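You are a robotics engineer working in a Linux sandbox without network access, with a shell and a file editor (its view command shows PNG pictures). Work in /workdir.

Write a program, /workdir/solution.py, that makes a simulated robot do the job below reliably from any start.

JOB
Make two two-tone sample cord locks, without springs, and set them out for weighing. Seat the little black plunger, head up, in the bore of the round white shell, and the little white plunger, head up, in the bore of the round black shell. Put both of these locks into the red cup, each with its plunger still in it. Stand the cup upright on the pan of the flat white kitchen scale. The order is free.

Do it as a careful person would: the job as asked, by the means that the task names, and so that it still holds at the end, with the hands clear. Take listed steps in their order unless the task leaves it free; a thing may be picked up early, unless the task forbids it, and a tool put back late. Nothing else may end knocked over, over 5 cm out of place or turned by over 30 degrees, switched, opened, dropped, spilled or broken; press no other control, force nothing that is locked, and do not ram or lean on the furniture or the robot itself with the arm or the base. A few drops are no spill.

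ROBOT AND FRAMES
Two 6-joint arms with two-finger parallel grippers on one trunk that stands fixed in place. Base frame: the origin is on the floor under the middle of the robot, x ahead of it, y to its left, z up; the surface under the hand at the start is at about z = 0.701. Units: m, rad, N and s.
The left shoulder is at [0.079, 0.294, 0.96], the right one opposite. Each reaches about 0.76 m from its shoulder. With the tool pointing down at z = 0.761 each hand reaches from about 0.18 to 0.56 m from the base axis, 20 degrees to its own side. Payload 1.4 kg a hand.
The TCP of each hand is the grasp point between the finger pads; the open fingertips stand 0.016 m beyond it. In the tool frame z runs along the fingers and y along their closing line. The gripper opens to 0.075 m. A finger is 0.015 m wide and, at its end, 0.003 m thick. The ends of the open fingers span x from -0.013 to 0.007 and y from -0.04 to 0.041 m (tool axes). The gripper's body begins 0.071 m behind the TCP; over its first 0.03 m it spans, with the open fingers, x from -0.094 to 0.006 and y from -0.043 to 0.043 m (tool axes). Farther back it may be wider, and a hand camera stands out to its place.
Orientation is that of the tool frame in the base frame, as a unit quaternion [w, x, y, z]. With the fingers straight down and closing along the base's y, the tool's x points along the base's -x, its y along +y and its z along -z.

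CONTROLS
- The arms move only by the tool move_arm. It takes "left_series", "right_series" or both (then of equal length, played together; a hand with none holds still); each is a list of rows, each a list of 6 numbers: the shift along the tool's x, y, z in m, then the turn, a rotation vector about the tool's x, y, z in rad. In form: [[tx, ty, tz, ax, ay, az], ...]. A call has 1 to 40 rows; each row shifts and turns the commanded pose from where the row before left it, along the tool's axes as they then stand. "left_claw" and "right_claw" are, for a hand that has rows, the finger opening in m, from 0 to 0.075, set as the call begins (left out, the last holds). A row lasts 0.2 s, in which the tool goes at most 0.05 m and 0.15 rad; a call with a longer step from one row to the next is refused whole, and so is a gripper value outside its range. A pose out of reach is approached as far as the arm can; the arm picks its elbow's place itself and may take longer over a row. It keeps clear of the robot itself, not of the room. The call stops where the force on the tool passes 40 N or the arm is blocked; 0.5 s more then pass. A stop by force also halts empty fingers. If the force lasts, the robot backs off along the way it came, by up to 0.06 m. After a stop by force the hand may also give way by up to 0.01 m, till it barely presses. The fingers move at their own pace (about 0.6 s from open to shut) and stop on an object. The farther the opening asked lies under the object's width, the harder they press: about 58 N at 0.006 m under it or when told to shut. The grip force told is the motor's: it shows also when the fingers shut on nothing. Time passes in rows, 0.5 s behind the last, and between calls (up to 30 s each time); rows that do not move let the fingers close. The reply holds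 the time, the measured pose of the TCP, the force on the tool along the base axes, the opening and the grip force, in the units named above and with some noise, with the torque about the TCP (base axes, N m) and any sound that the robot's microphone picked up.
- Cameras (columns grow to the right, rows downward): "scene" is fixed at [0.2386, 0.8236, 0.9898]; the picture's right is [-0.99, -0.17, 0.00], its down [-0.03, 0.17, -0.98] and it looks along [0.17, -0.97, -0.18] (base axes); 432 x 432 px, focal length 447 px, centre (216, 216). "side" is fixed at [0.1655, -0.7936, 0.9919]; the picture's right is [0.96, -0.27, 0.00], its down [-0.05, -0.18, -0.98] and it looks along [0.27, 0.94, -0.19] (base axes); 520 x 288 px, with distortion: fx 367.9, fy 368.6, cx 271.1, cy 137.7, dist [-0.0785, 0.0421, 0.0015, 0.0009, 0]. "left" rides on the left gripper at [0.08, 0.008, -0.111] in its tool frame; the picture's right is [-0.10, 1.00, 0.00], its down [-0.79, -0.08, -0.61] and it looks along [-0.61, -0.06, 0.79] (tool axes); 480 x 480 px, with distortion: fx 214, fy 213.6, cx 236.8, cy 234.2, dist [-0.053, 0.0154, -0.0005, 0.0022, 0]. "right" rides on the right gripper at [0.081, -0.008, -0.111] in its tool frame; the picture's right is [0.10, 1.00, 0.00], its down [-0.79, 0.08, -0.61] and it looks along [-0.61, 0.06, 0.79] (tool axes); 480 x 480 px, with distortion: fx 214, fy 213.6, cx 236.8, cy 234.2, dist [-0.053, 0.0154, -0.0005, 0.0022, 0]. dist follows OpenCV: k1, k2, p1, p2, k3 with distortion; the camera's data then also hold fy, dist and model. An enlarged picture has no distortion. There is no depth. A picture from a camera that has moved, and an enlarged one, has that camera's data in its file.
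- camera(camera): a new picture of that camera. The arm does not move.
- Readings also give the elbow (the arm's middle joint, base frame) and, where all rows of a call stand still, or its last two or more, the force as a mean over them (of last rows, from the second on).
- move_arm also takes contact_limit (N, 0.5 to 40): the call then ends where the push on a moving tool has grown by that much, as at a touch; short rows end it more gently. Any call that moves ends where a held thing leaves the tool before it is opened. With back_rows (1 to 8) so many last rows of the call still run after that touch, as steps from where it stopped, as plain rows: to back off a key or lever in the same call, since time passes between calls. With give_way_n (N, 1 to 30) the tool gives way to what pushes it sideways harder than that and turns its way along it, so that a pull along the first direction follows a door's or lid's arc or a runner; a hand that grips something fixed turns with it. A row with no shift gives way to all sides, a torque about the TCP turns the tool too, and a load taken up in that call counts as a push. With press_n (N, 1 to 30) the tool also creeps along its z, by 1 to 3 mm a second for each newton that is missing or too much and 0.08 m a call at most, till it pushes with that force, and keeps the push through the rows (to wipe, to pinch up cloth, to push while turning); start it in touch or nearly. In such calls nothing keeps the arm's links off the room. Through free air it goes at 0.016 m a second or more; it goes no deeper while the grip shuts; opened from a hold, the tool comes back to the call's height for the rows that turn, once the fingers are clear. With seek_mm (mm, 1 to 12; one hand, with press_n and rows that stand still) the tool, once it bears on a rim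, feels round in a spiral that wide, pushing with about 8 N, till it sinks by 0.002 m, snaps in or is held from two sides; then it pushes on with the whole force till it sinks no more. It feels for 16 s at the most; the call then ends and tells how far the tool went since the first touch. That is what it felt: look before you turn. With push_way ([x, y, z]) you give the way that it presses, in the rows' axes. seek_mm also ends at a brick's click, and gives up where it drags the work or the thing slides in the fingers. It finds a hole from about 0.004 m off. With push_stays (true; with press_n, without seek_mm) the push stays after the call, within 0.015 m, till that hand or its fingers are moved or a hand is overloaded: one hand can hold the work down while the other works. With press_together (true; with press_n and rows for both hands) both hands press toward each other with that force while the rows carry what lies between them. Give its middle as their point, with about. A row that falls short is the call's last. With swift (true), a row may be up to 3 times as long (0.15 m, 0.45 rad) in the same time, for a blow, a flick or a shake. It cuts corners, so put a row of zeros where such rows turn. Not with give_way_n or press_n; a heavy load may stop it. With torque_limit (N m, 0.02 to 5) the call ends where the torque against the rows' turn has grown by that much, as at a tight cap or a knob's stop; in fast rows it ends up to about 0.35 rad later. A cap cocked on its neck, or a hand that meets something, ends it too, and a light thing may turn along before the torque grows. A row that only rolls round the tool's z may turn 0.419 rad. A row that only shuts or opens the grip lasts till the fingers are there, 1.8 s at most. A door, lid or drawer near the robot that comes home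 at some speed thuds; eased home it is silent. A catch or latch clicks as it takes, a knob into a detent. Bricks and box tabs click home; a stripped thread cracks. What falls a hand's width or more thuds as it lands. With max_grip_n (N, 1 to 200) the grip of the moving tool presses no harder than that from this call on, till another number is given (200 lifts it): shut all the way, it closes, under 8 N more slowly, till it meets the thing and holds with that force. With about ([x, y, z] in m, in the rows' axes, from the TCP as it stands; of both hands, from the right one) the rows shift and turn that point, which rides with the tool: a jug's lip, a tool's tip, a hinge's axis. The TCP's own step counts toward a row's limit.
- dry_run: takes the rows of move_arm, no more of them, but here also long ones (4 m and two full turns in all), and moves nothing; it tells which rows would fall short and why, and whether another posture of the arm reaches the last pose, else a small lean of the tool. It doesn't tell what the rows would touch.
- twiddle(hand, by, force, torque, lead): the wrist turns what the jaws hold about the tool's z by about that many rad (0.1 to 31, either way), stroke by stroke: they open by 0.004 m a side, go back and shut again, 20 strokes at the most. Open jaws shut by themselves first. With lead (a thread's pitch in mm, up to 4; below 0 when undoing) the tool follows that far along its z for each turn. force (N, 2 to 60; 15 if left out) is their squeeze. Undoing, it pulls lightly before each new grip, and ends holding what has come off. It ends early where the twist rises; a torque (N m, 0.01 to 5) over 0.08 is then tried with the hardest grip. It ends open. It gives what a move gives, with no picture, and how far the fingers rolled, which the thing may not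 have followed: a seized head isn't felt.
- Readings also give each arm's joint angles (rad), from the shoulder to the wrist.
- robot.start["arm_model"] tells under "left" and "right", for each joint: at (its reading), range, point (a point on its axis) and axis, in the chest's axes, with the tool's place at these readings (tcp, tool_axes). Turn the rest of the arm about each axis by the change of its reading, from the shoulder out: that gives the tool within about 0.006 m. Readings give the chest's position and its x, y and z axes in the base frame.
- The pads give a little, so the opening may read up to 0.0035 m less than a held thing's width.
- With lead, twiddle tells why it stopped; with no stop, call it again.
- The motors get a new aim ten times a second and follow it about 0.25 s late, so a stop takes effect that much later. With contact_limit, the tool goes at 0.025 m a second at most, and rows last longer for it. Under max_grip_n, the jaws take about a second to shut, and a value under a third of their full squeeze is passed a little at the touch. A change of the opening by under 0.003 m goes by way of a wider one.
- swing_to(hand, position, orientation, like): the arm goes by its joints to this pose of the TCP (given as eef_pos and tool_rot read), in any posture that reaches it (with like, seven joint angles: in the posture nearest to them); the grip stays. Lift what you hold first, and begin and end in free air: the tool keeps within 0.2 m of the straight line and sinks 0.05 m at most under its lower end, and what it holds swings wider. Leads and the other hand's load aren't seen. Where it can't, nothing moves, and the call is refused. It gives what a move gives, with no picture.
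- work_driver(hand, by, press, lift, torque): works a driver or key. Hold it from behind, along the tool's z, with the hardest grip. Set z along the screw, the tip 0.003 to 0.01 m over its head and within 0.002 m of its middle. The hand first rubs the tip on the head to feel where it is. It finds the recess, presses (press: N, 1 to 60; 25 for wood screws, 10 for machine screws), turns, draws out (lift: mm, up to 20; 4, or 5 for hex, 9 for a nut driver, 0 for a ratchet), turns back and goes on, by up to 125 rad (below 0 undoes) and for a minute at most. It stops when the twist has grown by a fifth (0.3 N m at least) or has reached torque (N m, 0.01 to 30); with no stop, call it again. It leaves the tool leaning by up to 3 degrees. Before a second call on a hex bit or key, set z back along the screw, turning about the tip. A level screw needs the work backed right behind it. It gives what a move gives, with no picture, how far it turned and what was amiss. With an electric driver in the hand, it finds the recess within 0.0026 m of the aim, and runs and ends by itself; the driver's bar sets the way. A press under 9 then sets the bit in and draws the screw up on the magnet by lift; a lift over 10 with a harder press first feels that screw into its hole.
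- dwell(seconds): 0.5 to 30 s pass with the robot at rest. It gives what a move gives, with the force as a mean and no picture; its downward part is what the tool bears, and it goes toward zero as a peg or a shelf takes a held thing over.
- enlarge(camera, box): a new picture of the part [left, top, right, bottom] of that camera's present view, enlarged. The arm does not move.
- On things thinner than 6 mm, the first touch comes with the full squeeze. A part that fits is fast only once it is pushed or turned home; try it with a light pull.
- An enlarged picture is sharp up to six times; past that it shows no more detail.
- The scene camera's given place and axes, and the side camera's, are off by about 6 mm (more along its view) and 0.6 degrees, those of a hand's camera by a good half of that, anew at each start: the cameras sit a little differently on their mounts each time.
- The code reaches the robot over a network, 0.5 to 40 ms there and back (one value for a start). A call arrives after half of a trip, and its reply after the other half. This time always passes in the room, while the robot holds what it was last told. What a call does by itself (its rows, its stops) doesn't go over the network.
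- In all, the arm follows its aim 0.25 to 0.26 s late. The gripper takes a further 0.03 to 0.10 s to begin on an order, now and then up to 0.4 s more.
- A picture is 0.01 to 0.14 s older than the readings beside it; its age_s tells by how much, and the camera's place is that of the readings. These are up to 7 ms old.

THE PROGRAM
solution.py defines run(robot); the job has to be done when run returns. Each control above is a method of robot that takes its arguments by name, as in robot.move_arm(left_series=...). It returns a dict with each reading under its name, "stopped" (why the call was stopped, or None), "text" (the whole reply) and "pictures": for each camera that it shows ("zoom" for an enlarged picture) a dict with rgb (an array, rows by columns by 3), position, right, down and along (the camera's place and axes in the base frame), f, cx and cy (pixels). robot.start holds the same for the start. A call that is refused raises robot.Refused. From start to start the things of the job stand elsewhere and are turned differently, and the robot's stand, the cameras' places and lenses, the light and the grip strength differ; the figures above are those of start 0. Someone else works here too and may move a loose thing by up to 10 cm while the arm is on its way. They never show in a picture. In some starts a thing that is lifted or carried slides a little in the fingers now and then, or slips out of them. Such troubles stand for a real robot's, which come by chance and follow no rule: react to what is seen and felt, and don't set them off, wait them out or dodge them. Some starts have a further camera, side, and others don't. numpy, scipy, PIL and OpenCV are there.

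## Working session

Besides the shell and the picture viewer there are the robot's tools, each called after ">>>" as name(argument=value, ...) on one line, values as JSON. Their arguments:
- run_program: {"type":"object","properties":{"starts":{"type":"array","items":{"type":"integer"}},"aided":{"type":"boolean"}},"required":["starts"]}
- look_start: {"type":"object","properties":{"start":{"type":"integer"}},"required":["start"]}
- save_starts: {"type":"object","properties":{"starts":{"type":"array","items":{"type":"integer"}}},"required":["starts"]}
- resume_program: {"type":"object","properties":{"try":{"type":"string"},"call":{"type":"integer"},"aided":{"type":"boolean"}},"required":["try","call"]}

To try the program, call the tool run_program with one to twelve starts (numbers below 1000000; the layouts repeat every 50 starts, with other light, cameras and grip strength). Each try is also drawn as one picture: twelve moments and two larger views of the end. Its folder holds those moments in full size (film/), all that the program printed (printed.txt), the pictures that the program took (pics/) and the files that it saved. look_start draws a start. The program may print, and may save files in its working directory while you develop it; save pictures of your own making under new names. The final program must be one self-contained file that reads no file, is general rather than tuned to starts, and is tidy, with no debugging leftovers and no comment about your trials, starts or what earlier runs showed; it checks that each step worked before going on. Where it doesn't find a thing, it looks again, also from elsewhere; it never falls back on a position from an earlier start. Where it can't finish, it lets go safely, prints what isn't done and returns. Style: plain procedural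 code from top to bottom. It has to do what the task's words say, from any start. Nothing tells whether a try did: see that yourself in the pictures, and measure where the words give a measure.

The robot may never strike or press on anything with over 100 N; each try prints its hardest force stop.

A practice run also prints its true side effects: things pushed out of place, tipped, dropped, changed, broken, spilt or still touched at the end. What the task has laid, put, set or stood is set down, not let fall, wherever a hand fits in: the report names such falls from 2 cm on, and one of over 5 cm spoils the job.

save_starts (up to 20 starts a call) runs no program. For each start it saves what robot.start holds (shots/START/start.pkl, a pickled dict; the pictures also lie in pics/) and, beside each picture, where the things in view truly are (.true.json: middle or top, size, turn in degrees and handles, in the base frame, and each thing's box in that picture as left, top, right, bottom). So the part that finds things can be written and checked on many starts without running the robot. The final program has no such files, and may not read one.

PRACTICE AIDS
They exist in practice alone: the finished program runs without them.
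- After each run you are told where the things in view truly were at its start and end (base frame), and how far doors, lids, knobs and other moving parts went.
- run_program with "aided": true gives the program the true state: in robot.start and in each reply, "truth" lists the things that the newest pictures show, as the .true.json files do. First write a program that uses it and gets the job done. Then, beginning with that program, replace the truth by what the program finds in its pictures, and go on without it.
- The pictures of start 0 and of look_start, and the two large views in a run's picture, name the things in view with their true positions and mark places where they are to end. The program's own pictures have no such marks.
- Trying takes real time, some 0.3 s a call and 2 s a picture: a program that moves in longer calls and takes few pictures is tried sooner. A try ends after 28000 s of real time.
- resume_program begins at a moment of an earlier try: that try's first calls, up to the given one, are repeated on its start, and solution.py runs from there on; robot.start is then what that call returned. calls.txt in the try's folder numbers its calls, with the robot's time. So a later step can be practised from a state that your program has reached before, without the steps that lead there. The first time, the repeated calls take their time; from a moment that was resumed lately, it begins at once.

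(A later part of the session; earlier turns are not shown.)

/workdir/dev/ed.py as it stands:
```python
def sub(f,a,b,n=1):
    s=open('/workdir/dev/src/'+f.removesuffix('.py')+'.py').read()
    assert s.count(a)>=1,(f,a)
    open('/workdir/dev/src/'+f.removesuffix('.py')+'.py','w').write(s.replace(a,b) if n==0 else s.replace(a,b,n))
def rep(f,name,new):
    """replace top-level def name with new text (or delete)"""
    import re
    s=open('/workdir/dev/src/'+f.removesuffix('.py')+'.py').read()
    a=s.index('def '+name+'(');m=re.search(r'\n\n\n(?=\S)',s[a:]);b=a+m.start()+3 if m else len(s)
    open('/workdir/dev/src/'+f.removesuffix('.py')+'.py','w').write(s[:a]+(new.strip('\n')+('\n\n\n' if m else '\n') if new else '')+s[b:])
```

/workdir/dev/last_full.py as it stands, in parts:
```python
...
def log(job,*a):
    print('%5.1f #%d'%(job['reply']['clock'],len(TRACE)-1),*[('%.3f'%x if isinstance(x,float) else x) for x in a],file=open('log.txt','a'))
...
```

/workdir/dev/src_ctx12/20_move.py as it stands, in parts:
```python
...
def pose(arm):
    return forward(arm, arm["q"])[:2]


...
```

```bash
cd /workdir; cat dev/src/70_parts.py
```

```text
# ---------------------------------------------------------------- handling the small parts

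STANDS = {"plunger": PEG_HEIGHT / 2, "shell": BALL_BELOW}  # a part's middle over the ground
GRIP_AT = {"plunger": -0.0005, "shell": -0.002}  # the fingertips over its middle
WIDTH = {"plunger": 2 * PEG, "shell": 2 * BALL}
GENTLE_GRIP, GRIP = 5, 15  # N; a part that still stands on the mat is gripped gently
STEEP_TILTS = (0.0, 0.1, -0.1, 0.2, -0.2, 0.3)  # with the fingers near plumb, the soft arm pushes straight down
TILTS = STEEP_TILTS + (-0.3, 0.5, -0.55, 0.7)
FULL_TILTS = (0.88, -0.6)  # as far as the hand can lean with its fingertips at the mat


def grip_point(kind, place):
    return np.r_[place[:2], TABLE + STANDS[kind] + GRIP_AT[kind]]


def part_stance(job, arm, name, tilt, extra=lambda yaw: 0.0):
    held = [arm["held"]["name"]] if arm["held"] else []
    return best_stance(arm, grip_point(name[0], job["parts"][name]["place"]), tilt, obstacles(job, name, *held), extra)


def easiest(job, cost_of, plumbness, tilts=TILTS):
    """The arm and the tilt for which something costs least, as (cost, arm, tilt). Plumbness is the price of tilting."""
    best = (np.inf, job["arms"][0], 0.0)
    for tilt in tilts:
        for arm in job["arms"]:
            price = plumbness * tilt ** 2 + 0.2 * arm["parked"]
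            if price < best[0]:
                best = cheapest([best, (price + cost_of(arm, tilt), arm, tilt)])
    return best


def held_place(arm):
    place, axes = pose(arm)
    return place + axes @ arm["held"]["middle"]


def carrying(arm, target, goal, up=UP):
    """The stance, turned like a target as nearly as may be, in which the held thing stands upright with its middle at a goal."""
    axes = tool_axes(*target[3:])
    axes = turn(np.cross(axes @ arm["held"]["axis"], up)) @ axes
    return stance_of(goal - axes @ arm["held"]["middle"], axes)


def still_held(job, arm):
    """Whether the hand still holds its part; if not, the part is taken to lie under it."""
    if arm["held"] is None:
        return False
    name = arm["held"]["name"]
    job["parts"][name]["place"] = np.r_[held_place(arm)[:2], TABLE + STANDS[name[0]]]
    if arm["opening"] < 0.6 * WIDTH[name[0]]:
        log(job, "LOST", name, arm["opening"], held_place(arm))
        truth(job, arm)
        job["parts"][name]["near"] = None
        arm["held"] = None
    return arm["held"] is not None


def lift(job, arm, height, **options):
    return go(job, arm, shifted(stance(arm), height * UP), stride=0.015, **options)


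def look_round(job, arm, picture):
    """Notes anew what a near picture shows of the things that are in the hand's way."""
    note_obstacles(job, picture, near=True)
    if job["cup"] is not None and np.linalg.norm((job["cup"]["place"] - picture["eye"])[:2]) < 0.3:
        note_cup(job, arm, picture, job["cup"]["place"])


def measure_hand(job, arm):
    """Corrects the camera's place on the tool by where it sees the open fingertips against the bare mat."""
    for aside in (0.0, 0.1, -0.1, 0.2):
        spot = free_spot(job, [arm], 0.03, arm["points"][0] * [0, 0.3, 0] + [0.36, aside, 0])
        _, target = best_stance(arm, spot + 0.05 * UP, 0.0, obstacles(job))
        travel(job, arm, shifted(target, -0.03 * heading(target[3])))
        shifts = []
        for opening in (0.022, 0.033, OPENING):
            open_fingers(job, arm, opening)
            shifts.append(find_fingertips(arm, close_up(job, arm, tool_to_camera(arm, np.array([0.003, 0.0, TIP])))))
        log(job, "HAND", arm["hand"], spot, [shift if shift is None else (1000 * shift).round(1) for shift in shifts])
        if all(shift is not None for shift in shifts) and np.ptp(shifts, axis=0).max() < 0.0035:
            arm.update(eye=arm["eye"] - arm["eye_axes"] @ np.mean(shifts, axis=0), measured=True)
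            return True
    return False


def ready(job, arm):
    """Makes way for an arm, and measures its hand before its first use."""
    take_turn(job, arm)
    return arm["measured"] or measure_hand(job, arm)


def come_over(job, arm, name, tilt, extra=lambda yaw: 0.0):
    """Brings the hand over a part and finds the part from there. Returns the stance for working at it, or None."""
    skip = [arm["held"]["name"]] if arm["held"] else []
    rise, lay = HOVER if job["parts"][name]["near"] == arm["hand"] else HIGH, lies(job["parts"][name])
    for _ in range(6):
        if not ready(job, arm):
            break
        before = job["parts"][name]["place"]
        cost, target = part_stance(job, arm, name, tilt, extra)
        log(job, "over", arm["hand"], name, rise, cost, target)
        if cost == np.inf or not travel(job, arm, hovering(target, rise), *skip):
            arm["failed"].append(target)
            break
        if skip and not still_held(job, arm):
            break
        found = look_again(job, arm, job["parts"][name], 0.012)
        if rise == HIGH or not found:
            picture = wide_view(job, arm)
            found = found or note_parts(job, arm, picture, [name], before)
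            look_round(job, arm, picture)
        if not found and rise == HIGH:
            doubt(job, name)
            if not (arm["held"] and known(job, name)):
                break
        job["parts"][name]["near"] = arm["hand"] if found else None
        shift = (job["parts"][name]["place"] - before) * [1, 1, 0]
        if np.linalg.norm(shift) > 0.02: log(job, "MOVED", name, shift * 1000)
        if lies(job["parts"][name]) != lay:
            break
        if found and rise == HOVER and np.linalg.norm(shift) < 0.02 and extra(target[3]) < np.inf:
            return shifted(target, shift)
        rise = HOVER if found else HIGH
    return None


def steer(job, arm, part, target, offset, slack):
    """Steers the open fingertips by sight to an offset from a part's middle."""
    for step in range(9):
        goal = part["place"] + offset
        miss = (goal - stance(arm)[:3]) @ tool_axes(target[3])
        log(job, "  miss", miss * 1000, part["up"] * 57, part["share"])
        if np.all(np.abs(miss) < np.array(slack) * (1 + 0.12 * step)):
            return True
        far = np.linalg.norm(miss) > 0.02
        if not (go(job, arm, np.r_[goal + 0.008 * far * UP, target[3:]], stride=0.015) and look_again(job, arm, part, 0.008)):
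            break
    return False


def grip(job, arm, part, target):
    """Closes in on a part by sight and shuts the fingers on it; on anything else they open again."""
    offset, width = GRIP_AT[part["kind"]] * UP, WIDTH[part["kind"]]
    if lies(part):  # the fingers' lowest corners go to just over the mat
        offset = (0.006 * abs(np.sin(target[4])) - 0.003) * UP + 0.004 * np.sin(target[4]) * heading(target[3])
    if not steer(job, arm, part, target, offset, (0.0025, 0.0015, 0.002)):
        return False
    open_fingers(job, arm, width + 0.008)
    if look_again(job, arm, part) and steer(job, arm, part, target, offset, (0.0018, 0.0013, 0.0012)):
        shut_fingers(job, arm, GENTLE_GRIP)
        log(job, "  grip", arm["opening"] * 1000)
        if -0.0035 < arm["opening"] - width < 0.0025:
            return True
    open_fingers(job, arm, OPENING)
    return False


def pick_up(job, arm, name, tilt, extra=lambda yaw: 0.0):
    """Picks a part up, and measures how it sits in the fingers."""
    target = come_over(job, arm, name, tilt, extra)
    if target is None:
        return False
    part = job["parts"][name]
    if not grip(job, arm, part, target):
        arm["failed"].append(target)
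        lift(job, arm, HOVER)
        return False
    place, axes = pose(arm)
    arm["held"] = {"name": name, "middle": (part["place"] - place) @ axes * [1, 0, 1], "axis": unit(UP @ axes * [1, 0, 1]),
                   "hole": part["hole"] - stance(arm)[3]}
    part["clearness"] = 0.0
    lift(job, arm, 0.02)
    if pose(arm)[0][2] - place[2] < 0.008:
        log(job, "STUCK", name)
        open_fingers(job, arm, OPENING)
        lift(job, arm, HOVER)
        return False
    shut_fingers(job, arm, GRIP)
    truth(job, arm, "lifted")
    return still_held(job, arm) and (lies(part) or measure_held(job, arm))


def touch_down(job, arm):
    """Lowers the held thing step by step until it sinks no more. Where it meets no ground, it is lifted again."""
    lift(job, arm, -0.01)
    for _ in range(7):
        before = stance(arm)
        go(job, arm, shifted(before, -0.007 * UP), stride=0.003, free=False)
        log(job, "  sank", 1000 * (before[2] - stance(arm)[2]), held_place(arm) * 1000)
        if before[2] - stance(arm)[2] < 0.0025:
            let_off(job, arm)
            return True
    job["bare"] &= np.linalg.norm(GRID - held_place(arm)[:2], axis=2) > 0.06
    lift(job, arm, 0.06)
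    return False


def set_down(job, arm, spot):
    """Stands the held part on the mat. Where it meets no ground, the hand keeps it."""
    name = arm["held"]["name"]
    tilt = np.arctan2(-arm["held"]["axis"][0], -arm["held"]["axis"][2])
    _, target = best_stance(arm, grip_point(name[0], spot), tilt, obstacles(job, name))
    target = carrying(arm, target, spot + STANDS[name[0]] * UP)
    log(job, "set down", name, target)
    travel(job, arm, shifted(target, 0.025 * UP), name)
    if still_held(job, arm):
        if not touch_down(job, arm):
            return
        truth(job, arm, "down")
        job["parts"][name]["near"] = arm["hand"]
        still_held(job, arm)
    open_fingers(job, arm, OPENING)
    lift(job, arm, HOVER)
    truth(job, arm, "set")


def free_hands(job):
    """Stands what a hand still holds on a free spot."""
    for arm in 3 * job["arms"]:
        if still_held(job, arm):
            set_down(job, arm, free_spot(job, [arm], BALL, held_place(arm), arm["held"]["name"]))


def shift_part(job, name, takers, extra=lambda yaw: 0.0):
    """Sets a part down where these arms reach it with ease."""
    def cost_of(arm, tilt):
        there = best_stance(arm, grip_point(name[0], spots[arm["hand"]]), tilt, obstacles(job, name))[0]
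        return part_stance(job, arm, name, tilt, extra)[0] + there

    spots = {arm["hand"]: free_spot(job, takers + [arm], BALL, job["parts"][name]["place"], name) for arm in job["arms"]}
    cost, arm, tilt = easiest(job, cost_of, 2)
    log(job, "SHIFT", name, spots[arm["hand"]], cost, arm["hand"], tilt)
    job["patience"] += 2
    if cost < np.inf and pick_up(job, arm, name, tilt, extra):
        set_down(job, arm, spots[arm["hand"]])


def stand_plunger(job, name):
    """Takes a plunger that lies on its side with the hand leaning one way, and stands it up by leaning the other way."""
    ahead = lambda yaw: heading(yaw) @ job["parts"][name]["up"]
    across = lambda yaw: 8 * ahead(yaw) ** 2 if abs(ahead(yaw)) < 0.6 else np.inf
    along = lambda yaw: 0.0 if abs(ahead(yaw)) > 0.99 else np.inf
    cost, arm, tilt = easiest(job, lambda arm, tilt: part_stance(job, arm, name, tilt, across)[0], 2)
    log(job, "STAND", name, job["parts"][name]["place"] * 1000, job["parts"][name]["up"], cost, arm["hand"], tilt)
    if cost == np.inf:
        return shift_part(job, name, job["arms"], along)
    if come_over(job, arm, name, tilt, across) is None:
        return
    part = job["parts"][name]
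    picture = look_at(job, arm, part["place"])
    log(job, "  pin", [round(pin_support(picture, in_camera(picture, part["place"]), up @ picture["axes"])) for up in (part["up"], -part["up"])])
    head = min(part["up"], -part["up"], key=lambda up: pin_support(picture, in_camera(picture, part["place"]), up @ picture["axes"]))
    head_first = lambda tilt: lambda yaw: along(yaw) if heading(yaw) @ head * np.sign(tilt) < -0.9 else np.inf
    cost, arm, tilt = easiest(job, lambda arm, tilt: part_stance(job, arm, name, tilt, head_first(tilt))[0], 0, FULL_TILTS)
    log(job, "  lean", head, cost, arm["hand"], tilt)
    if cost > job["patience"] + 4:
        shift_part(job, name, job["arms"], along)
    elif pick_up(job, arm, name, tilt, head_first(tilt)):
        arm["held"]["axis"], job["parts"][name]["up"] = UP @ tool_axes(0.0, sum(FULL_TILTS) - tilt), UP
        free_hands(job)


def follow_shell(job, arm, shell, reach):
    """Measures the place of a shell that the held plunger partly hides."""
    picture = look_at(job, arm, shell["place"])
    axis = UP @ picture["axes"]
    middle, share = find_outline(picture, lambda place: shell_outline(place, axis, True), in_camera(picture, shell["place"]), reach, (1.0,))
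    trace("follow %.2f" % share, picture, shell_outline(middle, axis, True))
    if share > 0.5:
        shell["place"] = in_room(picture, middle)
    return share > 0.5


def twist_left(arm, shell, yaw):
    """How far the hand has to turn from a yaw for the held plunger's barbs to line up with a shell's cord hole."""
    return half_wrap(shell["hole"] - arm["held"]["hole"] - yaw)


def enter_bore(job, arm, shell, target):
    """Steers the held plunger over a shell's bore and lowers it in, a few millimetres between one look and the next."""
    over = lambda gap: shell["place"] + (BALL_ABOVE + gap + PEG_HEIGHT / 2) * UP
    at = lambda gap: carrying(arm, target + [0, 0, 0, twist_left(arm, shell, target[3]), 0, 0], over(gap))
    miss = lambda: (held_place(arm) - over(0.0)) @ tool_axes(target[3])
    go(job, arm, at(0.014), stride=0.015)
    if not (still_held(job, arm) and measure_held(job, arm) and look_again(job, arm, shell)):
        return False
    if abs(twist_left(arm, shell, target[3])) > 0.4:
        return False
    for step in range(8):
        go(job, arm, *[at(0.011)] * (step > 0), at(0.002), stride=0.005)
        if not (still_held(job, arm) and follow_shell(job, arm, shell, 0.006)):
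            return False
        log(job, "  bore miss", miss() * 1000)
        if np.linalg.norm(miss()[:2]) < 0.0011 + 0.0001 * step:
            break
    else:
        return False
    log(job, "  OVER", step, (miss() * 1000).round(1), rel(job, arm, target[3]))
    depth, wiggle = miss()[2], 0.0
    for _ in range(6):
        start, end = stance(arm), shifted(stance(arm), over(-min(max(depth, -0.001) + 0.0045, 0.007)) - held_place(arm))
        asides = [wiggle * heading(target[3] + step * np.pi / 2) for step in range(5)] + [np.zeros(3)]
        go(job, arm, *[shifted(start + (end - start) * (step + 1) / 6, aside) for step, aside in enumerate(asides)], free=False)
        seen = still_held(job, arm) and follow_shell(job, arm, shell, 0.006)
        log(job, "  IN", seen, arm["held"] and (miss() * 1000).round(1), rel(job, arm, target[3]))
        if not seen or np.linalg.norm(miss()[:2]) > 0.0035 or miss()[2] > 0.0052:
            break
        depth, wiggle = miss()[2], 0.0012 * (miss()[2] - depth < 0.0015)
    let_off(job, arm)
    return seen and miss()[2] > 0.003 + max(0.0, 2 * np.linalg.norm(miss()[:2]) - 0.003)


def find_hole(job, arm, name, tilt):
    """Looks at a part from one side after another until its cord hole shows clearly."""
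    yaws = []
    for _ in range(3):
        target = come_over(job, arm, name, tilt, lambda yaw: sum(6 * max(0, 1 - abs(half_wrap(yaw - other)) / 0.8) for other in yaws))
        if target is None or job["parts"][name]["clearness"] >= CLEAR:
            return
        yaws.append(target[3])
    job["parts"][name]["clearness"] = CLEAR


def entering_cost(job, arm, tone, tilt, yaw):
    """The cost of the stance in which a plunger, if gripped at a yaw, enters its shell with the cord holes in line."""
    names = ("shell", tone), ("plunger", OTHER[tone])
    shell, plunger = (job["parts"][name] for name in names)
    point = grip_point("shell", shell["place"])
    aside = half_wrap(yaw + shell["hole"] - plunger["hole"] - bearing(arm, point))
    targets = [np.r_[point, bearing(arm, point) + way, tilt, 0.0] for way in (aside, aside - np.sign(aside) * np.pi) if abs(way) < 1.9]
    return best_of(arm, targets, obstacles(job, *names))[0] + 0.4 * np.sin(yaw - plunger["hole"]) ** 2


def enter_plunger(job, tone):
    """Puts the plunger of the other tone into the bore of the shell of this one, turned so that its barbs can latch."""
    shell, plunger = ("shell", tone), ("plunger", OTHER[tone])
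    unclear = [name for name in (shell, plunger) if job["parts"][name]["clearness"] < CLEAR]

    def cost_of(arm, tilt):
        if unclear:
            return sum(part_stance(job, arm, name, tilt)[0] for name in (shell, plunger))
        return part_stance(job, arm, plunger, tilt, lambda yaw: entering_cost(job, arm, tone, tilt, yaw))[0]

    alone, picker, _ = easiest(job, lambda arm, tilt: part_stance(job, arm, plunger, tilt)[0], 12)
    cost, arm, tilt = easiest(job, cost_of, 12)
    log(job, "SEAT", tone, unclear, alone, cost, arm["hand"], tilt)
    if alone > job["patience"] + 1:
        return shift_part(job, plunger, job["arms"])
    if cost > alone + job["patience"]:
        return shift_part(job, shell, [picker])
    for name in unclear:
        find_hole(job, arm, name, tilt)
    if unclear or not pick_up(job, arm, plunger, tilt, lambda yaw: entering_cost(job, arm, tone, tilt, yaw)):
        return
    twist = lambda yaw: abs(twist_left(arm, job["parts"][shell], yaw))
    for _ in range(4):
        target = come_over(job, arm, shell, tilt, lambda yaw: (twist(yaw) / 0.15) ** 2 if twist(yaw) < 0.25 else np.inf)
        if target is None:
            return
        if enter_bore(job, arm, job["parts"][shell], target):
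            open_fingers(job, arm, OPENING)
            lift(job, arm, 0.02)
            log(job, "  LET GO", rel(job, arm, target[3]))
            del job["parts"][plunger]
            job["stages"][tone] = "entered"
            return
        lift(job, arm, 0.025)
        if not still_held(job, arm):
            return
    arm["failed"].append(target)


def push_home(job, tone):
    """Pushes a plunger down in its shell with the shut fingertips until it snaps in."""
    name = ("shell", tone)
    cost, arm, tilt = easiest(job, lambda arm, tilt: part_stance(job, arm, name, tilt)[0], 12, STEEP_TILTS)
    log(job, "PUSH", name, cost, arm["hand"], tilt)
    if cost > job["patience"] + 2:
        return shift_part(job, name, job["arms"])
    target = come_over(job, arm, name, tilt)
    if target is None:
        return
    lock = job["parts"][name]
    at = lambda height: np.r_[lock["place"] + height * UP, target[3:]]
    aside = lambda: np.linalg.norm((stance(arm)[:3] - lock["place"])[:2])
    stand_still(job, arm, 4, **{arm["hand"] + "_claw": 0.003})
    pushed = False
    for _ in range(3):
        if job["snapped"] or pushed or not steer(job, arm, lock, target, 0.023 * UP, (0.0015, 0.0012, 0.003)):
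            break
        go(job, arm, at(0.011), stride=0.002, free=False)
        for force in (5, 10, 15):
            if job["snapped"] or not look_again(job, arm, lock) or aside() > 0.003:
                break
            bear_down(job, arm, UP, force)
            pushed = force == 15
            log(job, "  pushed", force, (1000 * (stance(arm)[:3] - lock["place"]) @ tool_axes(target[3])).round(1), rel(job, arm, target[3]))
        log(job, "  ended", (1000 * (stance(arm)[:3] - lock["place"]) @ tool_axes(target[3])).round(1))
        let_off(job, arm)
        lift(job, arm, 0.015)
        if not look_again(job, arm, lock, 0.012):
            break
    log(job, "  SNAPPED", job["snapped"], rel(job, arm, target[3]))
    travel(job, arm, hovering(target))
    if job["snapped"]:
        return
    arm["failed"].append(target)
    if look_again(job, arm, lock, 0.012) and head_shows(look_at(job, arm, lock["place"]), lock):
        job["pushes"] += pushed
    else:
        job["stages"][tone] = "apart"
        note_parts(job, arm, wide_view(job, arm), [("plunger", OTHER[tone])], lock["place"])
```

```bash
cd /workdir; cat dev/src/20_move.py
```

```text
# ---------------------------------------------------------------- moving

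def pose(arm):
    return forward(arm, arm["q"])[:2]


def stance_of(place, axes):
    """The fingertips' place and the tool's yaw, tilt and roll, as six numbers."""
    yaw, roll, pitch = Rotation.from_matrix(axes @ np.diag([-1.0, 1.0, -1.0])).as_euler("ZXY")
    return np.r_[place + TIP * axes[:, 2], yaw, -pitch, roll]


def stance(arm):
    return stance_of(*pose(arm))


def stance_pose(target):
    axes = tool_axes(*target[3:])
    return target[:3] - TIP * axes[:, 2], axes


def shifted(target, shift):
    return target + np.r_[shift, 0, 0, 0]


def rows_between(arm, aims):
    """Rows that take the commanded pose through these sets of joint angles."""
    rows, (place, axes, _) = [], forward(arm, aims[0] - arm["offset"])
    for aim in aims[1:]:
        next_place, next_axes, _ = forward(arm, aim - arm["offset"])
        row = np.r_[axes.T @ (next_place - place), turn_vector(axes.T @ next_axes)]
        parts = int(np.ceil(max(np.linalg.norm(row[:3]) / 0.047, np.linalg.norm(row[3:]) / 0.145, 1e-9)))
        for part in range(parts):
            shift = turn(row[3:] * part / parts).T @ row[:3]
            rows.append([float(x) for x in np.r_[shift, row[3:]] / parts])
        place, axes = next_place, next_axes
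    return rows


def order(job, control, **arguments):
    """Calls one of the robot's controls, and notes whether a latch was heard to snap."""
    reply = getattr(job["robot"], control)(**arguments)
    job["snapped"] |= any("heard" in line and "snap" in line for line in reply["text"].splitlines())
    log_reply(job, reply)
    return reply


def take_readings(job, arm, reply):
    job["reply"] = reply
    arm.update(q=read_joints(arm, reply), opening=reply[arm["hand"] + "_opening"], parked=False)


def believed_aim(arm, before, aims):
    """Where the motors really aim after a move through free air, as told by the joints that slid."""
    q, band, expected, way_gone = arm["q"], arm["band"], before, np.zeros(6)
    for aim in aims:
        step = np.clip(expected, aim - band, aim + band) - expected
        expected, way_gone = expected + step, way_gone + np.abs(step)
    unplanned = np.where(np.abs(q - before) > 0.0035, q + np.sign(q - before) * band, np.clip(aims[-1], q - band, q + band))
    return np.where(way_gone > 0.0035, aims[-1] + q - expected, unplanned)


def play(job, arm, aims, claw=None, free=True, **options):
    """Sends the motors through these aims, and tells whether they got there. The claw is set only if it is empty."""
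    hand, before = arm["hand"], arm["q"]
    rows = rows_between(arm, [arm["aim"]] + list(aims))
    if claw is not None and not arm["held"]:
        options[hand + "_claw"] = float(claw)
    for first in range(0, len(rows), 40):
        reply = order(job, "move_arm", **{hand + "_series": rows[first:first + 40]}, **options)
        if reply["stopped"]:
            break
    take_readings(job, arm, reply)
    if reply["stopped"] or "out of reach" in reply["text"]:
        arm["aim"] = arm["q"].copy()
        return False
    arm["aim"] = believed_aim(arm, before, aims) if free else aims[-1]
    return True


def follow(job, arm, path, **options):
    """Takes the joints along a path, leading each by its lag so that it ends where it should."""
    aims, last, lead = [], arm["q"], np.zeros(6)
    for q in path:
        step = q - last
        lead = np.where(np.abs(step) > 0.0012, np.sign(step) * arm["band"], lead)
        aims.append(q + lead)
        last = q
    return play(job, arm, aims, **options)


def glide(arm, targets, stride=0.03):
    """Joint angles along straight ways from stance to stance, or None if out of reach."""
    path, q, last = [], arm["q"], stance(arm)
    for target in targets:
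        step = target - last
        count = int(np.ceil(max(np.linalg.norm(step[:3]) / stride, np.linalg.norm(step[3:]) / 0.11, 1e-9)))
        for share in np.arange(1, count + 1) / count:
            q = inverse(arm, *stance_pose(last + share * step), q, 0.0)
            if q is None:
                return None
            path.append(q)
        last = target
    return path


def go(job, arm, *targets, stride=0.03, **options):
    path = glide(arm, targets, stride)
    return path is not None and follow(job, arm, path, **options)


def sweep(arm, start, end):
    """Joint angles along the straight way in joint space, at half the pace with something in the hand."""
    (p0, r0, _), (p1, r1, _) = forward(arm, start), forward(arm, end)
    count = max(np.linalg.norm(p1 - p0) / 0.035, np.linalg.norm(turn_vector(r0.T @ r1)) / 0.11, np.abs(end - start).max() / 0.15)
    count = int(np.ceil(count * (2 if arm["held"] else 1) + 1e-9))
    return [start + (end - start) * step / count for step in range(1, count + 1)]


def stand_still(job, arm, rows, **options):
    """Rows without a step, for the fingers to move."""
    take_readings(job, arm, order(job, "move_arm", **{arm["hand"] + "_series": [[0.0] * 6] * rows}, **options))


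def bear_down(job, arm, up, force):
    """Leans straight down on what the tool touches, which the soft wrist would not do by itself."""
    lean = forward(arm, arm["q"])[2][:3].T @ (-force * up) / STIFFNESS
    lean += np.clip(lean, -arm["band"], arm["band"])
    play(job, arm, [arm["q"] + share * lean for share in (0.2, 0.4, 0.6, 0.8, 1.0, 1.0, 1.0)], free=False)


def let_off(job, arm):
    """Takes the push off what the tool touches."""
    play(job, arm, [(arm["aim"] + arm["q"]) / 2, arm["q"]], free=False)


def open_fingers(job, arm, opening):
    stand_still(job, arm, 4, **{arm["hand"] + "_claw": opening})
    arm["held"] = None


def shut_fingers(job, arm, force):
    """Shuts the fingers until they press, and tells how far apart they stay."""
    for _ in range(3):
        stand_still(job, arm, 6, max_grip_n=force, **{arm["hand"] + "_claw": 0.0})
        if job["reply"][arm["hand"] + "_grip_force"] > 0.6 * force:
            break
    return arm["opening"]
```

```bash
cd /workdir; ls runs/063_start714/ ; ls runs/063_start714/pics | sed -n 1,140p | tr '\n' ' '; ls runs/063_start714/film
```

```text
calls.txt
film
film.png
pics
printed.txt
solution.py
000_left.json 000_left.png 000_right.json 000_right.png 000_scene.json 000_scene.png 000_side.json 000_side.png 003_zoom.json 003_zoom.png 004_zoom.json 004_zoom.png 005_zoom.json 005_zoom.png 006_zoom.json 006_zoom.png 007_zoom.json 007_zoom.png 008_zoom.json 008_zoom.png 011_zoom.json 011_zoom.png 012_zoom.json 012_zoom.png 013_zoom.json 013_zoom.png 014_zoom.json 014_zoom.png 015_zoom.json 015_zoom.png 016_zoom.json 016_zoom.png 017_zoom.json 017_zoom.png 018_zoom.json 018_zoom.png 019_zoom.json 019_zoom.png 021_zoom.json 021_zoom.png 025_zoom.json 025_zoom.png 026_zoom.json 026_zoom.png 027_zoom.json 027_zoom.png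 028_zoom.json 028_zoom.png 029_zoom.json 029_zoom.png 030_zoom.json 030_zoom.png 032_zoom.json 032_zoom.png 033_zoom.json 033_zoom.png 035_zoom.json 035_zoom.png 036_zoom.json 036_zoom.png 037_zoom.json 037_zoom.png 038_zoom.json 038_zoom.png 039_zoom.json 039_zoom.png 045_zoom.json 045_zoom.png 047_zoom.json 047_zoom.png 049_zoom.json 049_zoom.png 052_zoom.json 052_zoom.png 053_zoom.json 053_zoom.png 054_zoom.json 054_zoom.png 056_zoom.json 056_zoom.png 059_zoom.json 059_zoom.png 060_zoom.json 060_zoom.png 062_zoom.json 062_zoom.png 065_zoom.json 065_zoom.png 067_zoom.json 067_zoom.png 069_zoom.json 069_zoom.png 071_zoom.json 071_zoom.png 074_zoom.json 074_zoom.png 080_zoom.json 080_zoom.png 081_zoom.json 081_zoom.png 084_zoom.json 084_zoom.png 087_zoom.json 087_zoom.png 089_zoom.json 089_zoom.png 091_zoom.json 091_zoom.png 094_zoom.json 094_zoom.png 096_zoom.json 096_zoom.png 098_zoom.json 098_zoom.png 107_zoom.json 107_zoom.png 108_zoom.json 108_zoom.png 110_zoom.json 110_zoom.png 113_zoom.json 113_zoom.png 115_zoom.json 115_zoom.png 117_zoom.json 117_zoom.png 119_zoom.json 119_zoom.png 121_zoom.json 121_zoom.png 130_zoom.json 130_zoom.png 131_zoom.json 131_zoom.png 133_zoom.json 133_zoom.png 136_zoom.json 136_zoom.png 138_zoom.json 138_zoom.png 00_0s.png
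01_24s.png
02_73s.png
03_97s.png
04_147s.png
05_186s.png
06_264s.png
07_326s.png
08_453s.png
09_571s.png
10_742s.png
11_804s.png
```

```bash
cd /workdir; python3 - <<'E'
from PIL import Image, ImageDraw
import glob,os
fs=[f for f in sorted(glob.glob('runs/063_start714/pics/*_zoom.png')) if 59<=int(os.path.basename(f)[:3])<=121]
W=320
im=Image.new('RGB',(6*W,((len(fs)+5)//6)*W))
for i,f in enumerate(fs):
    a=Image.open(f).convert('RGB').resize((W,W)); ImageDraw.Draw(a).text((4,4),os.path.basename(f),fill=(255,0,0))
    im.paste(a,((i%6)*W,(i//6)*W))
im.save('view/a.png'); print(im.size,len(fs))
E
```

```text
(1920, 1600) 25
```

View /workdir/view/a.png

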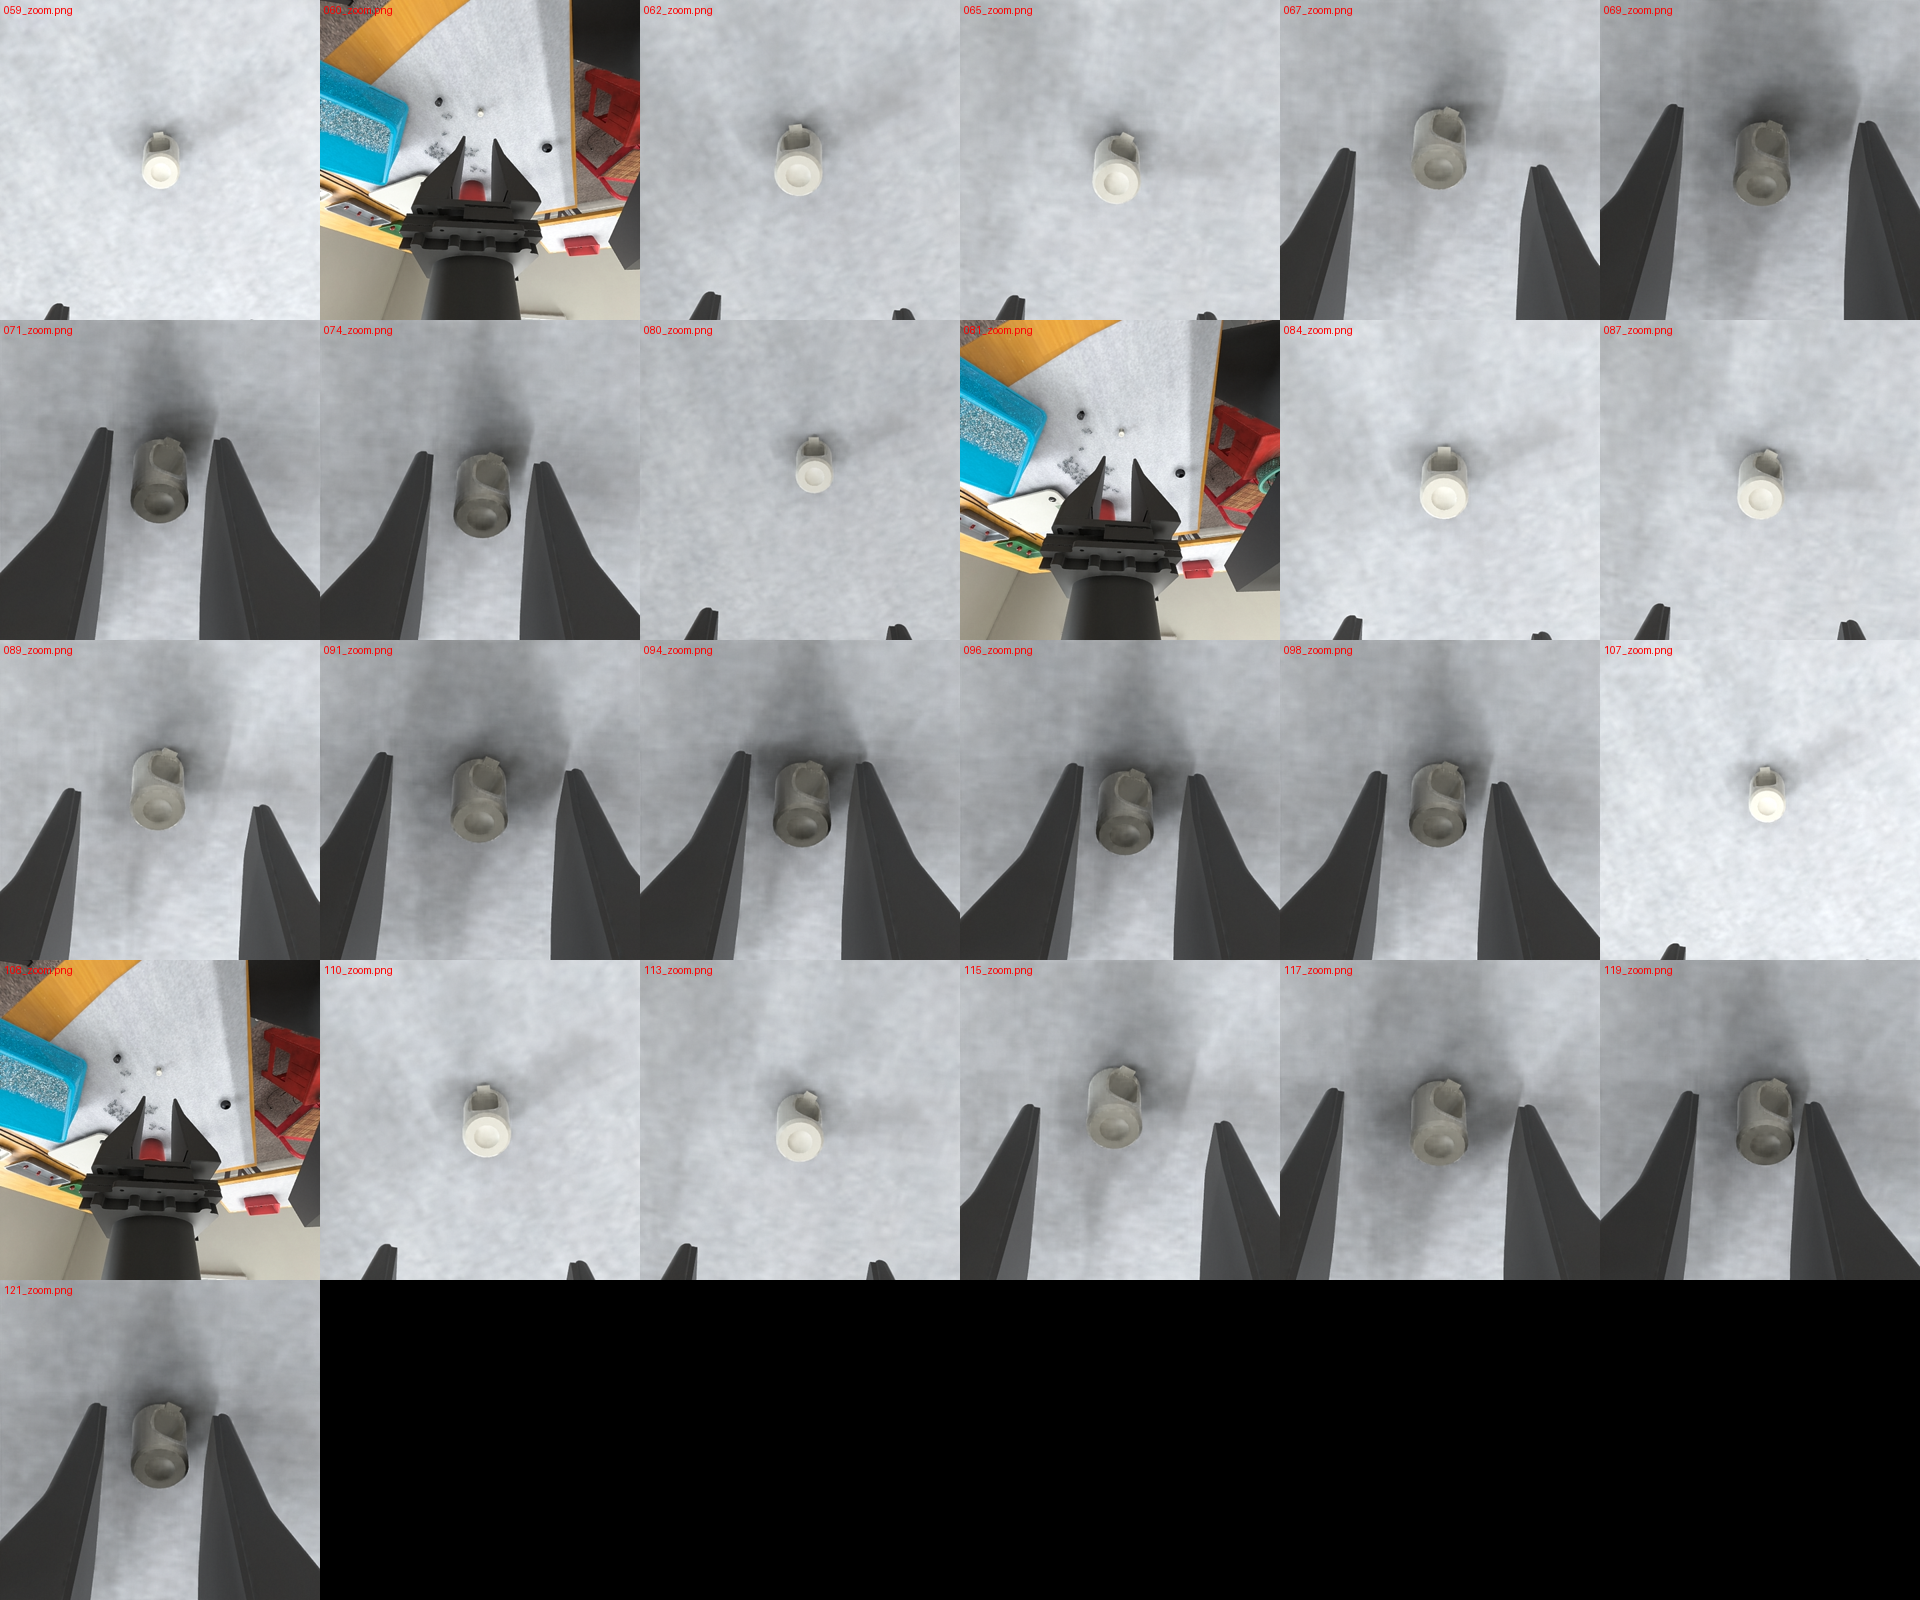

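```bash
cd /workdir; cat dev/src/15_dbg.py; cat dev/mk.sh; cat dev/none.py; cat dev/src/80_run.py
```

```text
import pickle, time
np.set_printoptions(linewidth=200,suppress=True,precision=2)
TRACE=[]
def trace(kind,picture,curves):
    at,_=outline_in_picture(picture,curves)
    at=at[in_sight(picture,at)]
    if TRACE and TRACE[-1]['picture']['rgb'] is picture['rgb']: TRACE[-1]['at']=np.vstack([TRACE[-1]['at'],at]);TRACE[-1]['kind']+=' '+kind
    else: TRACE.append(dict(kind=kind,picture={k:v for k,v in picture.items() if k not in("field","channels")},at=at))
def dump():
    pickle.dump(TRACE,open('trace.pkl','wb'))
def log(job,*a):
    print('%5.1f #%d'%(job['reply']['clock'],len(TRACE)-1),*[('%.3f'%x if isinstance(x,float) else x) for x in a],file=open('log.txt','a'))
def truth(job,arm,label=''):
    if 'truth' not in job['robot'].start: return
    T=order(job,'camera',camera=arm['hand'])['truth']
    log(job,'  TRUTH',label,*['%s%s/%s'%(t['name'].split()[-1][:2],np.round(np.array(t['centre'])*1000).astype(int).tolist(),t['tilt']) for t in T if t['name'] in('cord lock plunger','cord lock shell','red cup for rejects')])
JOB=[None];CAP=900
def log_reply(job,reply):
    JOB[0]=job
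    if job['reply']['clock']>CAP: raise TimeoutError('CAP')
    if reply.get("stopped") or "out of reach" in reply["text"]: log(job, "  STOP", reply["stopped"], [l[-90:] for l in reply["text"].split("\n") if "reach" in l])
    h=[l for l in reply['text'].split('\n') if 'heard' in l]
    if h: log(job,'  '+h[0])
def rel(job,arm,yaw):
    if 'truth' not in job['robot'].start: return ''
    T=order(job,'camera',camera=arm['hand'])['truth'];P=held_place(arm) if arm['held'] else stance(arm)[:3]
    f=lambda n:min((t for t in T if t['name']==n),key=lambda t:np.linalg.norm(t['centre']-P),default=dict(centre=[0,0,0],tilt=-1,yaw=0))
    a,b=f('cord lock plunger'),f('cord lock shell');d=1000*(np.array(a['centre'])-b['centre'])@tool_axes(yaw)
    return 'T[%.0f %.0f %.0f] t %d %d d%d'%(*d,a['tilt'],b['tilt'],(a.get('yaw',0)-b.get('yaw',0)+180)%360-180)
#!/bin/sh
# mk.sh experiment-files : builds solution.py from the sources and an experiment
cd /workdir && cat dev/src/[1-8]*.py "$@" > solution.py && python3 -c "import ast;ast.parse(open('solution.py').read())"


# ---------------------------------------------------------------- the job

def start_job(robot):
    job = {"robot": robot, "reply": robot.start, "arms": [make_arm(robot.start, hand) for hand in HANDS],
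           **blank_table(),
           "doubted": [],  # places at which a part seemed to be, but couldn't be worked at
           "filled": {},  # the locks in the cup, by their shells' tones, and where in it they stand
           "stages": dict.fromkeys(OTHER, "apart"), "snapped": False, "weighed": False,
           "patience": 0}  # how awkward a stance may be before things are shifted to make it easier
    for arm in job["arms"]:
        mount_camera(arm, robot.start["pictures"][arm["hand"]])
    return job


def at_hand(job, name):
    """Whether a part is found, and where a hand can get at it. The cup is moved if it stands in the way."""
    for _ in range(3):
        if not known(job, name):
            break
        if any(part_stance(job, arm, name, tilt)[0] < np.inf for tilt in TILTS for arm in job["arms"]):
            return True
        if np.linalg.norm((job["parts"][name]["place"] - job["cup"]["place"])[:2]) < 2 * CUP:
            clear_cup(job)
        else:
            doubt(job, name)
    return False


def make_lock(job, tone):
    """Takes the lock with the shell of this tone, step by step, from wherever it has got to into the cup."""
    shell, plunger = ("shell", tone), ("plunger", OTHER[tone])
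    job.update(patience=2, snapped=False, pushes=0)
    for _ in range(20):
        if job["snapped"] or job["pushes"] == 2:
            job["stages"][tone] = "latched" if job["snapped"] else "pushed"
            job["parts"].pop(plunger, None)
        if not known(job, "cup"):
            return
        free_hands(job)
        if tone in job["filled"] or not at_hand(job, shell):
            return
        if job["stages"][tone] == "apart" and not known(job, plunger):
            job["stages"][tone] = "entered"  # if it is nowhere else, it may have fallen into the bore
        if job["stages"][tone] == "entered":
            push_home(job, tone)
        elif job["stages"][tone] != "apart":
            put_in_cup(job, tone)
        elif not at_hand(job, plunger):
            return
        elif lies(job["parts"][plunger]):
            stand_plunger(job, plunger)
        else:
            enter_plunger(job, tone)


def do_job(job):
    survey(job)
    for _ in range(2):
        for tone in OTHER:
            make_lock(job, tone)
        free_hands(job)
        if known(job, "cup"):
            look_into_cup(job)
        if len(job["filled"]) == 2:
            break
    for _ in range(5):
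        if not job["weighed"] and known(job, "cup") and known(job, "scale"):
            job["weighed"] = cup_to_scale(job)


def let_go(job):
    """Sets down what the hands still hold, and takes them out of the way."""
    for arm in job["arms"]:
        if arm["held"] and arm["held"]["name"] == "cup":
            spot = free_spot(job, [arm], CUP, held_place(arm), "cup")
            travel(job, arm, carrying(arm, stance(arm), spot + (CUP_HEIGHT + 0.028) * UP), "cup")
            touch_down(job, arm)
            open_fingers(job, arm, OPENING)
    free_hands(job)
    for arm in job["arms"]:
        park(job, arm)


def report(job):
    """Prints what isn't done."""
    for tone in OTHER:
        if job["stages"][tone] == "pushed":
            print(f"The {OTHER[tone]} plunger is pushed into the {tone} shell, but was not heard to latch.")
        elif job["stages"][tone] != "latched":
            print(f"Not done: the {OTHER[tone]} plunger is not seated in the {tone} shell.")
        if tone not in job["filled"]:
            print(f"Not done: the lock with the {tone} shell is not seen in the cup.")
    if not job["weighed"]:
        print("Not done: the cup is not seen to stand on the scale's pan.")


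def run(robot):
    job = start_job(robot)
    for work in (do_job, let_go):
        try:
            work(job)
        except Exception as trouble:  # such as a refused move; the hands still have to let go
            print("Stopped early:", repr(trouble))
            import traceback; traceback.print_exc()  # DBG
    dump()  # DBG
    report(job)
```

```bash
cd /workdir; cp -r dev/src dev/src_ctx13; python3 - <<'E'
exec(open('dev/ed.py').read())
sub('20_move','''        if job["reply"][arm["hand"] + "_grip_force"] > 0.6 * force:''','''        log(job, "  shut", force, arm["opening"] * 1000, job["reply"][arm["hand"] + "_grip_force"])
        if job["reply"][arm["hand"] + "_grip_force"] > 0.6 * force:''')
sub('70_parts','''    if pose(arm)[0][2] - place[2] < 0.008:''','''    log(job, "  rose", 1000 * (pose(arm)[0][2] - place[2]), arm["opening"] * 1000)
    if pose(arm)[0][2] - place[2] < 0.008:''')
E
echo "CAP=150" > dev/cap150.py; dev/mk.sh dev/cap150.py
```

```text
(no output)
```

>>> run_program(starts=[714])

```text
start 714: the program ran to its end; ended at 155 s after 133 calls; force stops 0; side effects: none; picture: runs/064_start714/film.png
truly, at the start (base frame, m): cord lock plunger middle [0.392, -0.095, 0.709], turned 44.0 degrees; shell bore top [0.328, 0.167, 0.702], turned -57.0 degrees; cord lock plunger middle [0.341, -0.051, 0.709], turned -107.0 degrees; shell bore top [0.255, 0.074, 0.702], turned -133.0 degrees; cord lock shell middle [0.255, 0.074, 0.709], turned -133.0 degrees; red cup for rejects middle [0.46, 0.14, 0.734], turned -90.0 degrees; cord lock shell middle [0.328, 0.167, 0.709], turned -57.0 degrees; kitchen scale pan top [0.658, 0.11, 0.719], turned -90.0 degrees; captive push button middle [0.459, 0.301, 0.724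], slid to -0.0 (shut 0.0, open 0.003); cord lock middle [0.458, 0.279, 0.718], turned 20.0 degrees; cord lock middle [0.459, 0.301, 0.717], turned -157.0 degrees; cord lock middle [0.473, 0.259, 0.718], turned -3.0 degrees; cord lock middle [0.463, 0.326, 0.718], turned 151.0 degrees; cord lock middle [0.491, 0.259, 0.718], turned -14.0 degrees; cord lock middle [0.489, 0.298, 0.718], turned 122.0 degrees; cord lock middle [0.482, 0.324, 0.718], turned 180.0 degrees
truly, at the end (base frame, m): cord lock plunger middle [0.392, -0.095, 0.709], turned 44.0 degrees; shell bore top [0.328, 0.167, 0.702], turned -57.0 degrees; cord lock plunger middle [0.478, 0.141, 0.715], turned -55.0 degrees; shell bore top [0.478, 0.141, 0.706], turned -60.0 degrees; cord lock shell middle [0.478, 0.141, 0.713], turned -60.0 degrees; red cup for rejects middle [0.462, 0.14, 0.734], turned -90.0 degrees; cord lock shell middle [0.328, 0.167, 0.709], turned -57.0 degrees; kitchen scale pan top [0.658, 0.11, 0.719], turned -90.0 degrees; captive push button middle [0.459, 0.301, 0.724], slid to -0.0 (shut 0.0, open 0.003); cord lock middle [0.463, 0.326, 0.718], turned 151.0 degrees; cord lock middle [0.477, 0.348, 0.718], turned -66.0 degrees; cord lock middle [0.459, 0.301, 0.717], turned -157.0 degrees; cord lock middle [0.458, 0.279, 0.718], turned 20.0 degrees; cord lock middle [0.482, 0.324, 0.718], turned 180.0 degrees; captive push button middle [0.5, 0.333, 0.724], slid to -0.0 (shut 0.0, open 0.003); cord lock middle [0.5, 0.333, 0.717], turned 16.0 degrees
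truly, parts that move: captive push button slides from 0 (shut) to 3 (open) mm: -0 at the start, -0 to -0 on the way, -0 at the end; kitchen scale tare button slides from 0 (shut) to 2 (open) mm: -0 at the start, -0 to -0 on the way, -0 at the end
rm, name, tilt, extra):
                         ~~~~~~~^^^^^^^^^^^^^^^^^^^^^^^^^^^^^
  File "solution.py", line 1520, in pick_up
    target = come_over(job, arm, name, tilt, extra)
  File "solution.py", line 1467, in come_over
    found = look_again(job, arm, job["parts"][name], 0.012)
  File "solution.py", line 957, in look_again
    picture, lay = look_at(job, arm, part["place"]), lies(part)
                   ~~~~~~~^^^^^^^^^^^^^^^^^^^^^^^^^
  File "solution.py", line 942, in look_at
    return hide_held(arm, close_up(job, arm, (place - eye) @ axes))
                          ~~~~~~~~^^^^^^^^^^^^^^^^^^^^^^^^^^^^^^^^
  File "solution.py", line 553, in close_up
    return enlarged(job, arm, [int(left), int(top), int(left) + size, int(top) + size])
  File "solution.py", line 544, in enlarged
    picture = order(job, "enlarge", camera=arm["hand"], box=box)["pictures"]["zoom"]
              ~~~~~^^^^^^^^^^^^^^^^^^^^^^^^^^^^^^^^^^^^^^^^^^^^^
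  File "solution.py", line 198, in order
    log_reply(job, reply)
    ~~~~~~~~~^^^^^^^^^^^^
  File "solution.py", line 143, in log_reply
    if job['reply']['clock']>CAP: raise TimeoutError('CAP')
                                  ^^^^^^^^^^^^^^^^^^^^^^^^^
TimeoutError: CAP
Stopped early: TimeoutError('CAP')
Traceback (most recent call last):
  File "solution.py", line 2113, in run
    work(job)
    ~~~~^^^^^
  File "solution.py", line 2093, in let_go
    park(job, arm)
    ~~~~^^^^^^^^^^
  File "solution.py", line 1180, in park
    arm["parked"] = swing(job, arm, np.array([0.3, 0.4 * side, 0.95, 0.3 * side, 0.0, 0.0]))
                    ~~~~~^^^^^^^^^^^^^^^^^^^^^^^^^^^^^^^^^^^^^^^^^^^^^^^^^^^^^^^^^^^^^^^^^^^
  File "solution.py", line 1174, in swing
    return follow(job, arm, path + sweep(arm, path[-1], inverse(arm, *stance_pose(target))), **options)
  File "solution.py", line 243, in follow
    return play(job, arm, aims, **options)
  File "solution.py", line 224, in play
    reply = order(job, "move_arm", **{hand + "_series": rows[first:first + 40]}, **options)
  File "solution.py", line 198, in order
    log_reply(job, reply)
    ~~~~~~~~~^^^^^^^^^^^^
  File "solution.py", line 143, in log_reply
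    if job['reply']['clock']>CAP: raise TimeoutError('CAP')
                                  ^^^^^^^^^^^^^^^^^^^^^^^^^
TimeoutError: CAP
Not done: the black plunger is not seated in the white shell.
Not done: the lock with the white shell is not seen in the cup.
Not done: the cup is not seen to stand on the scale's pan.
```

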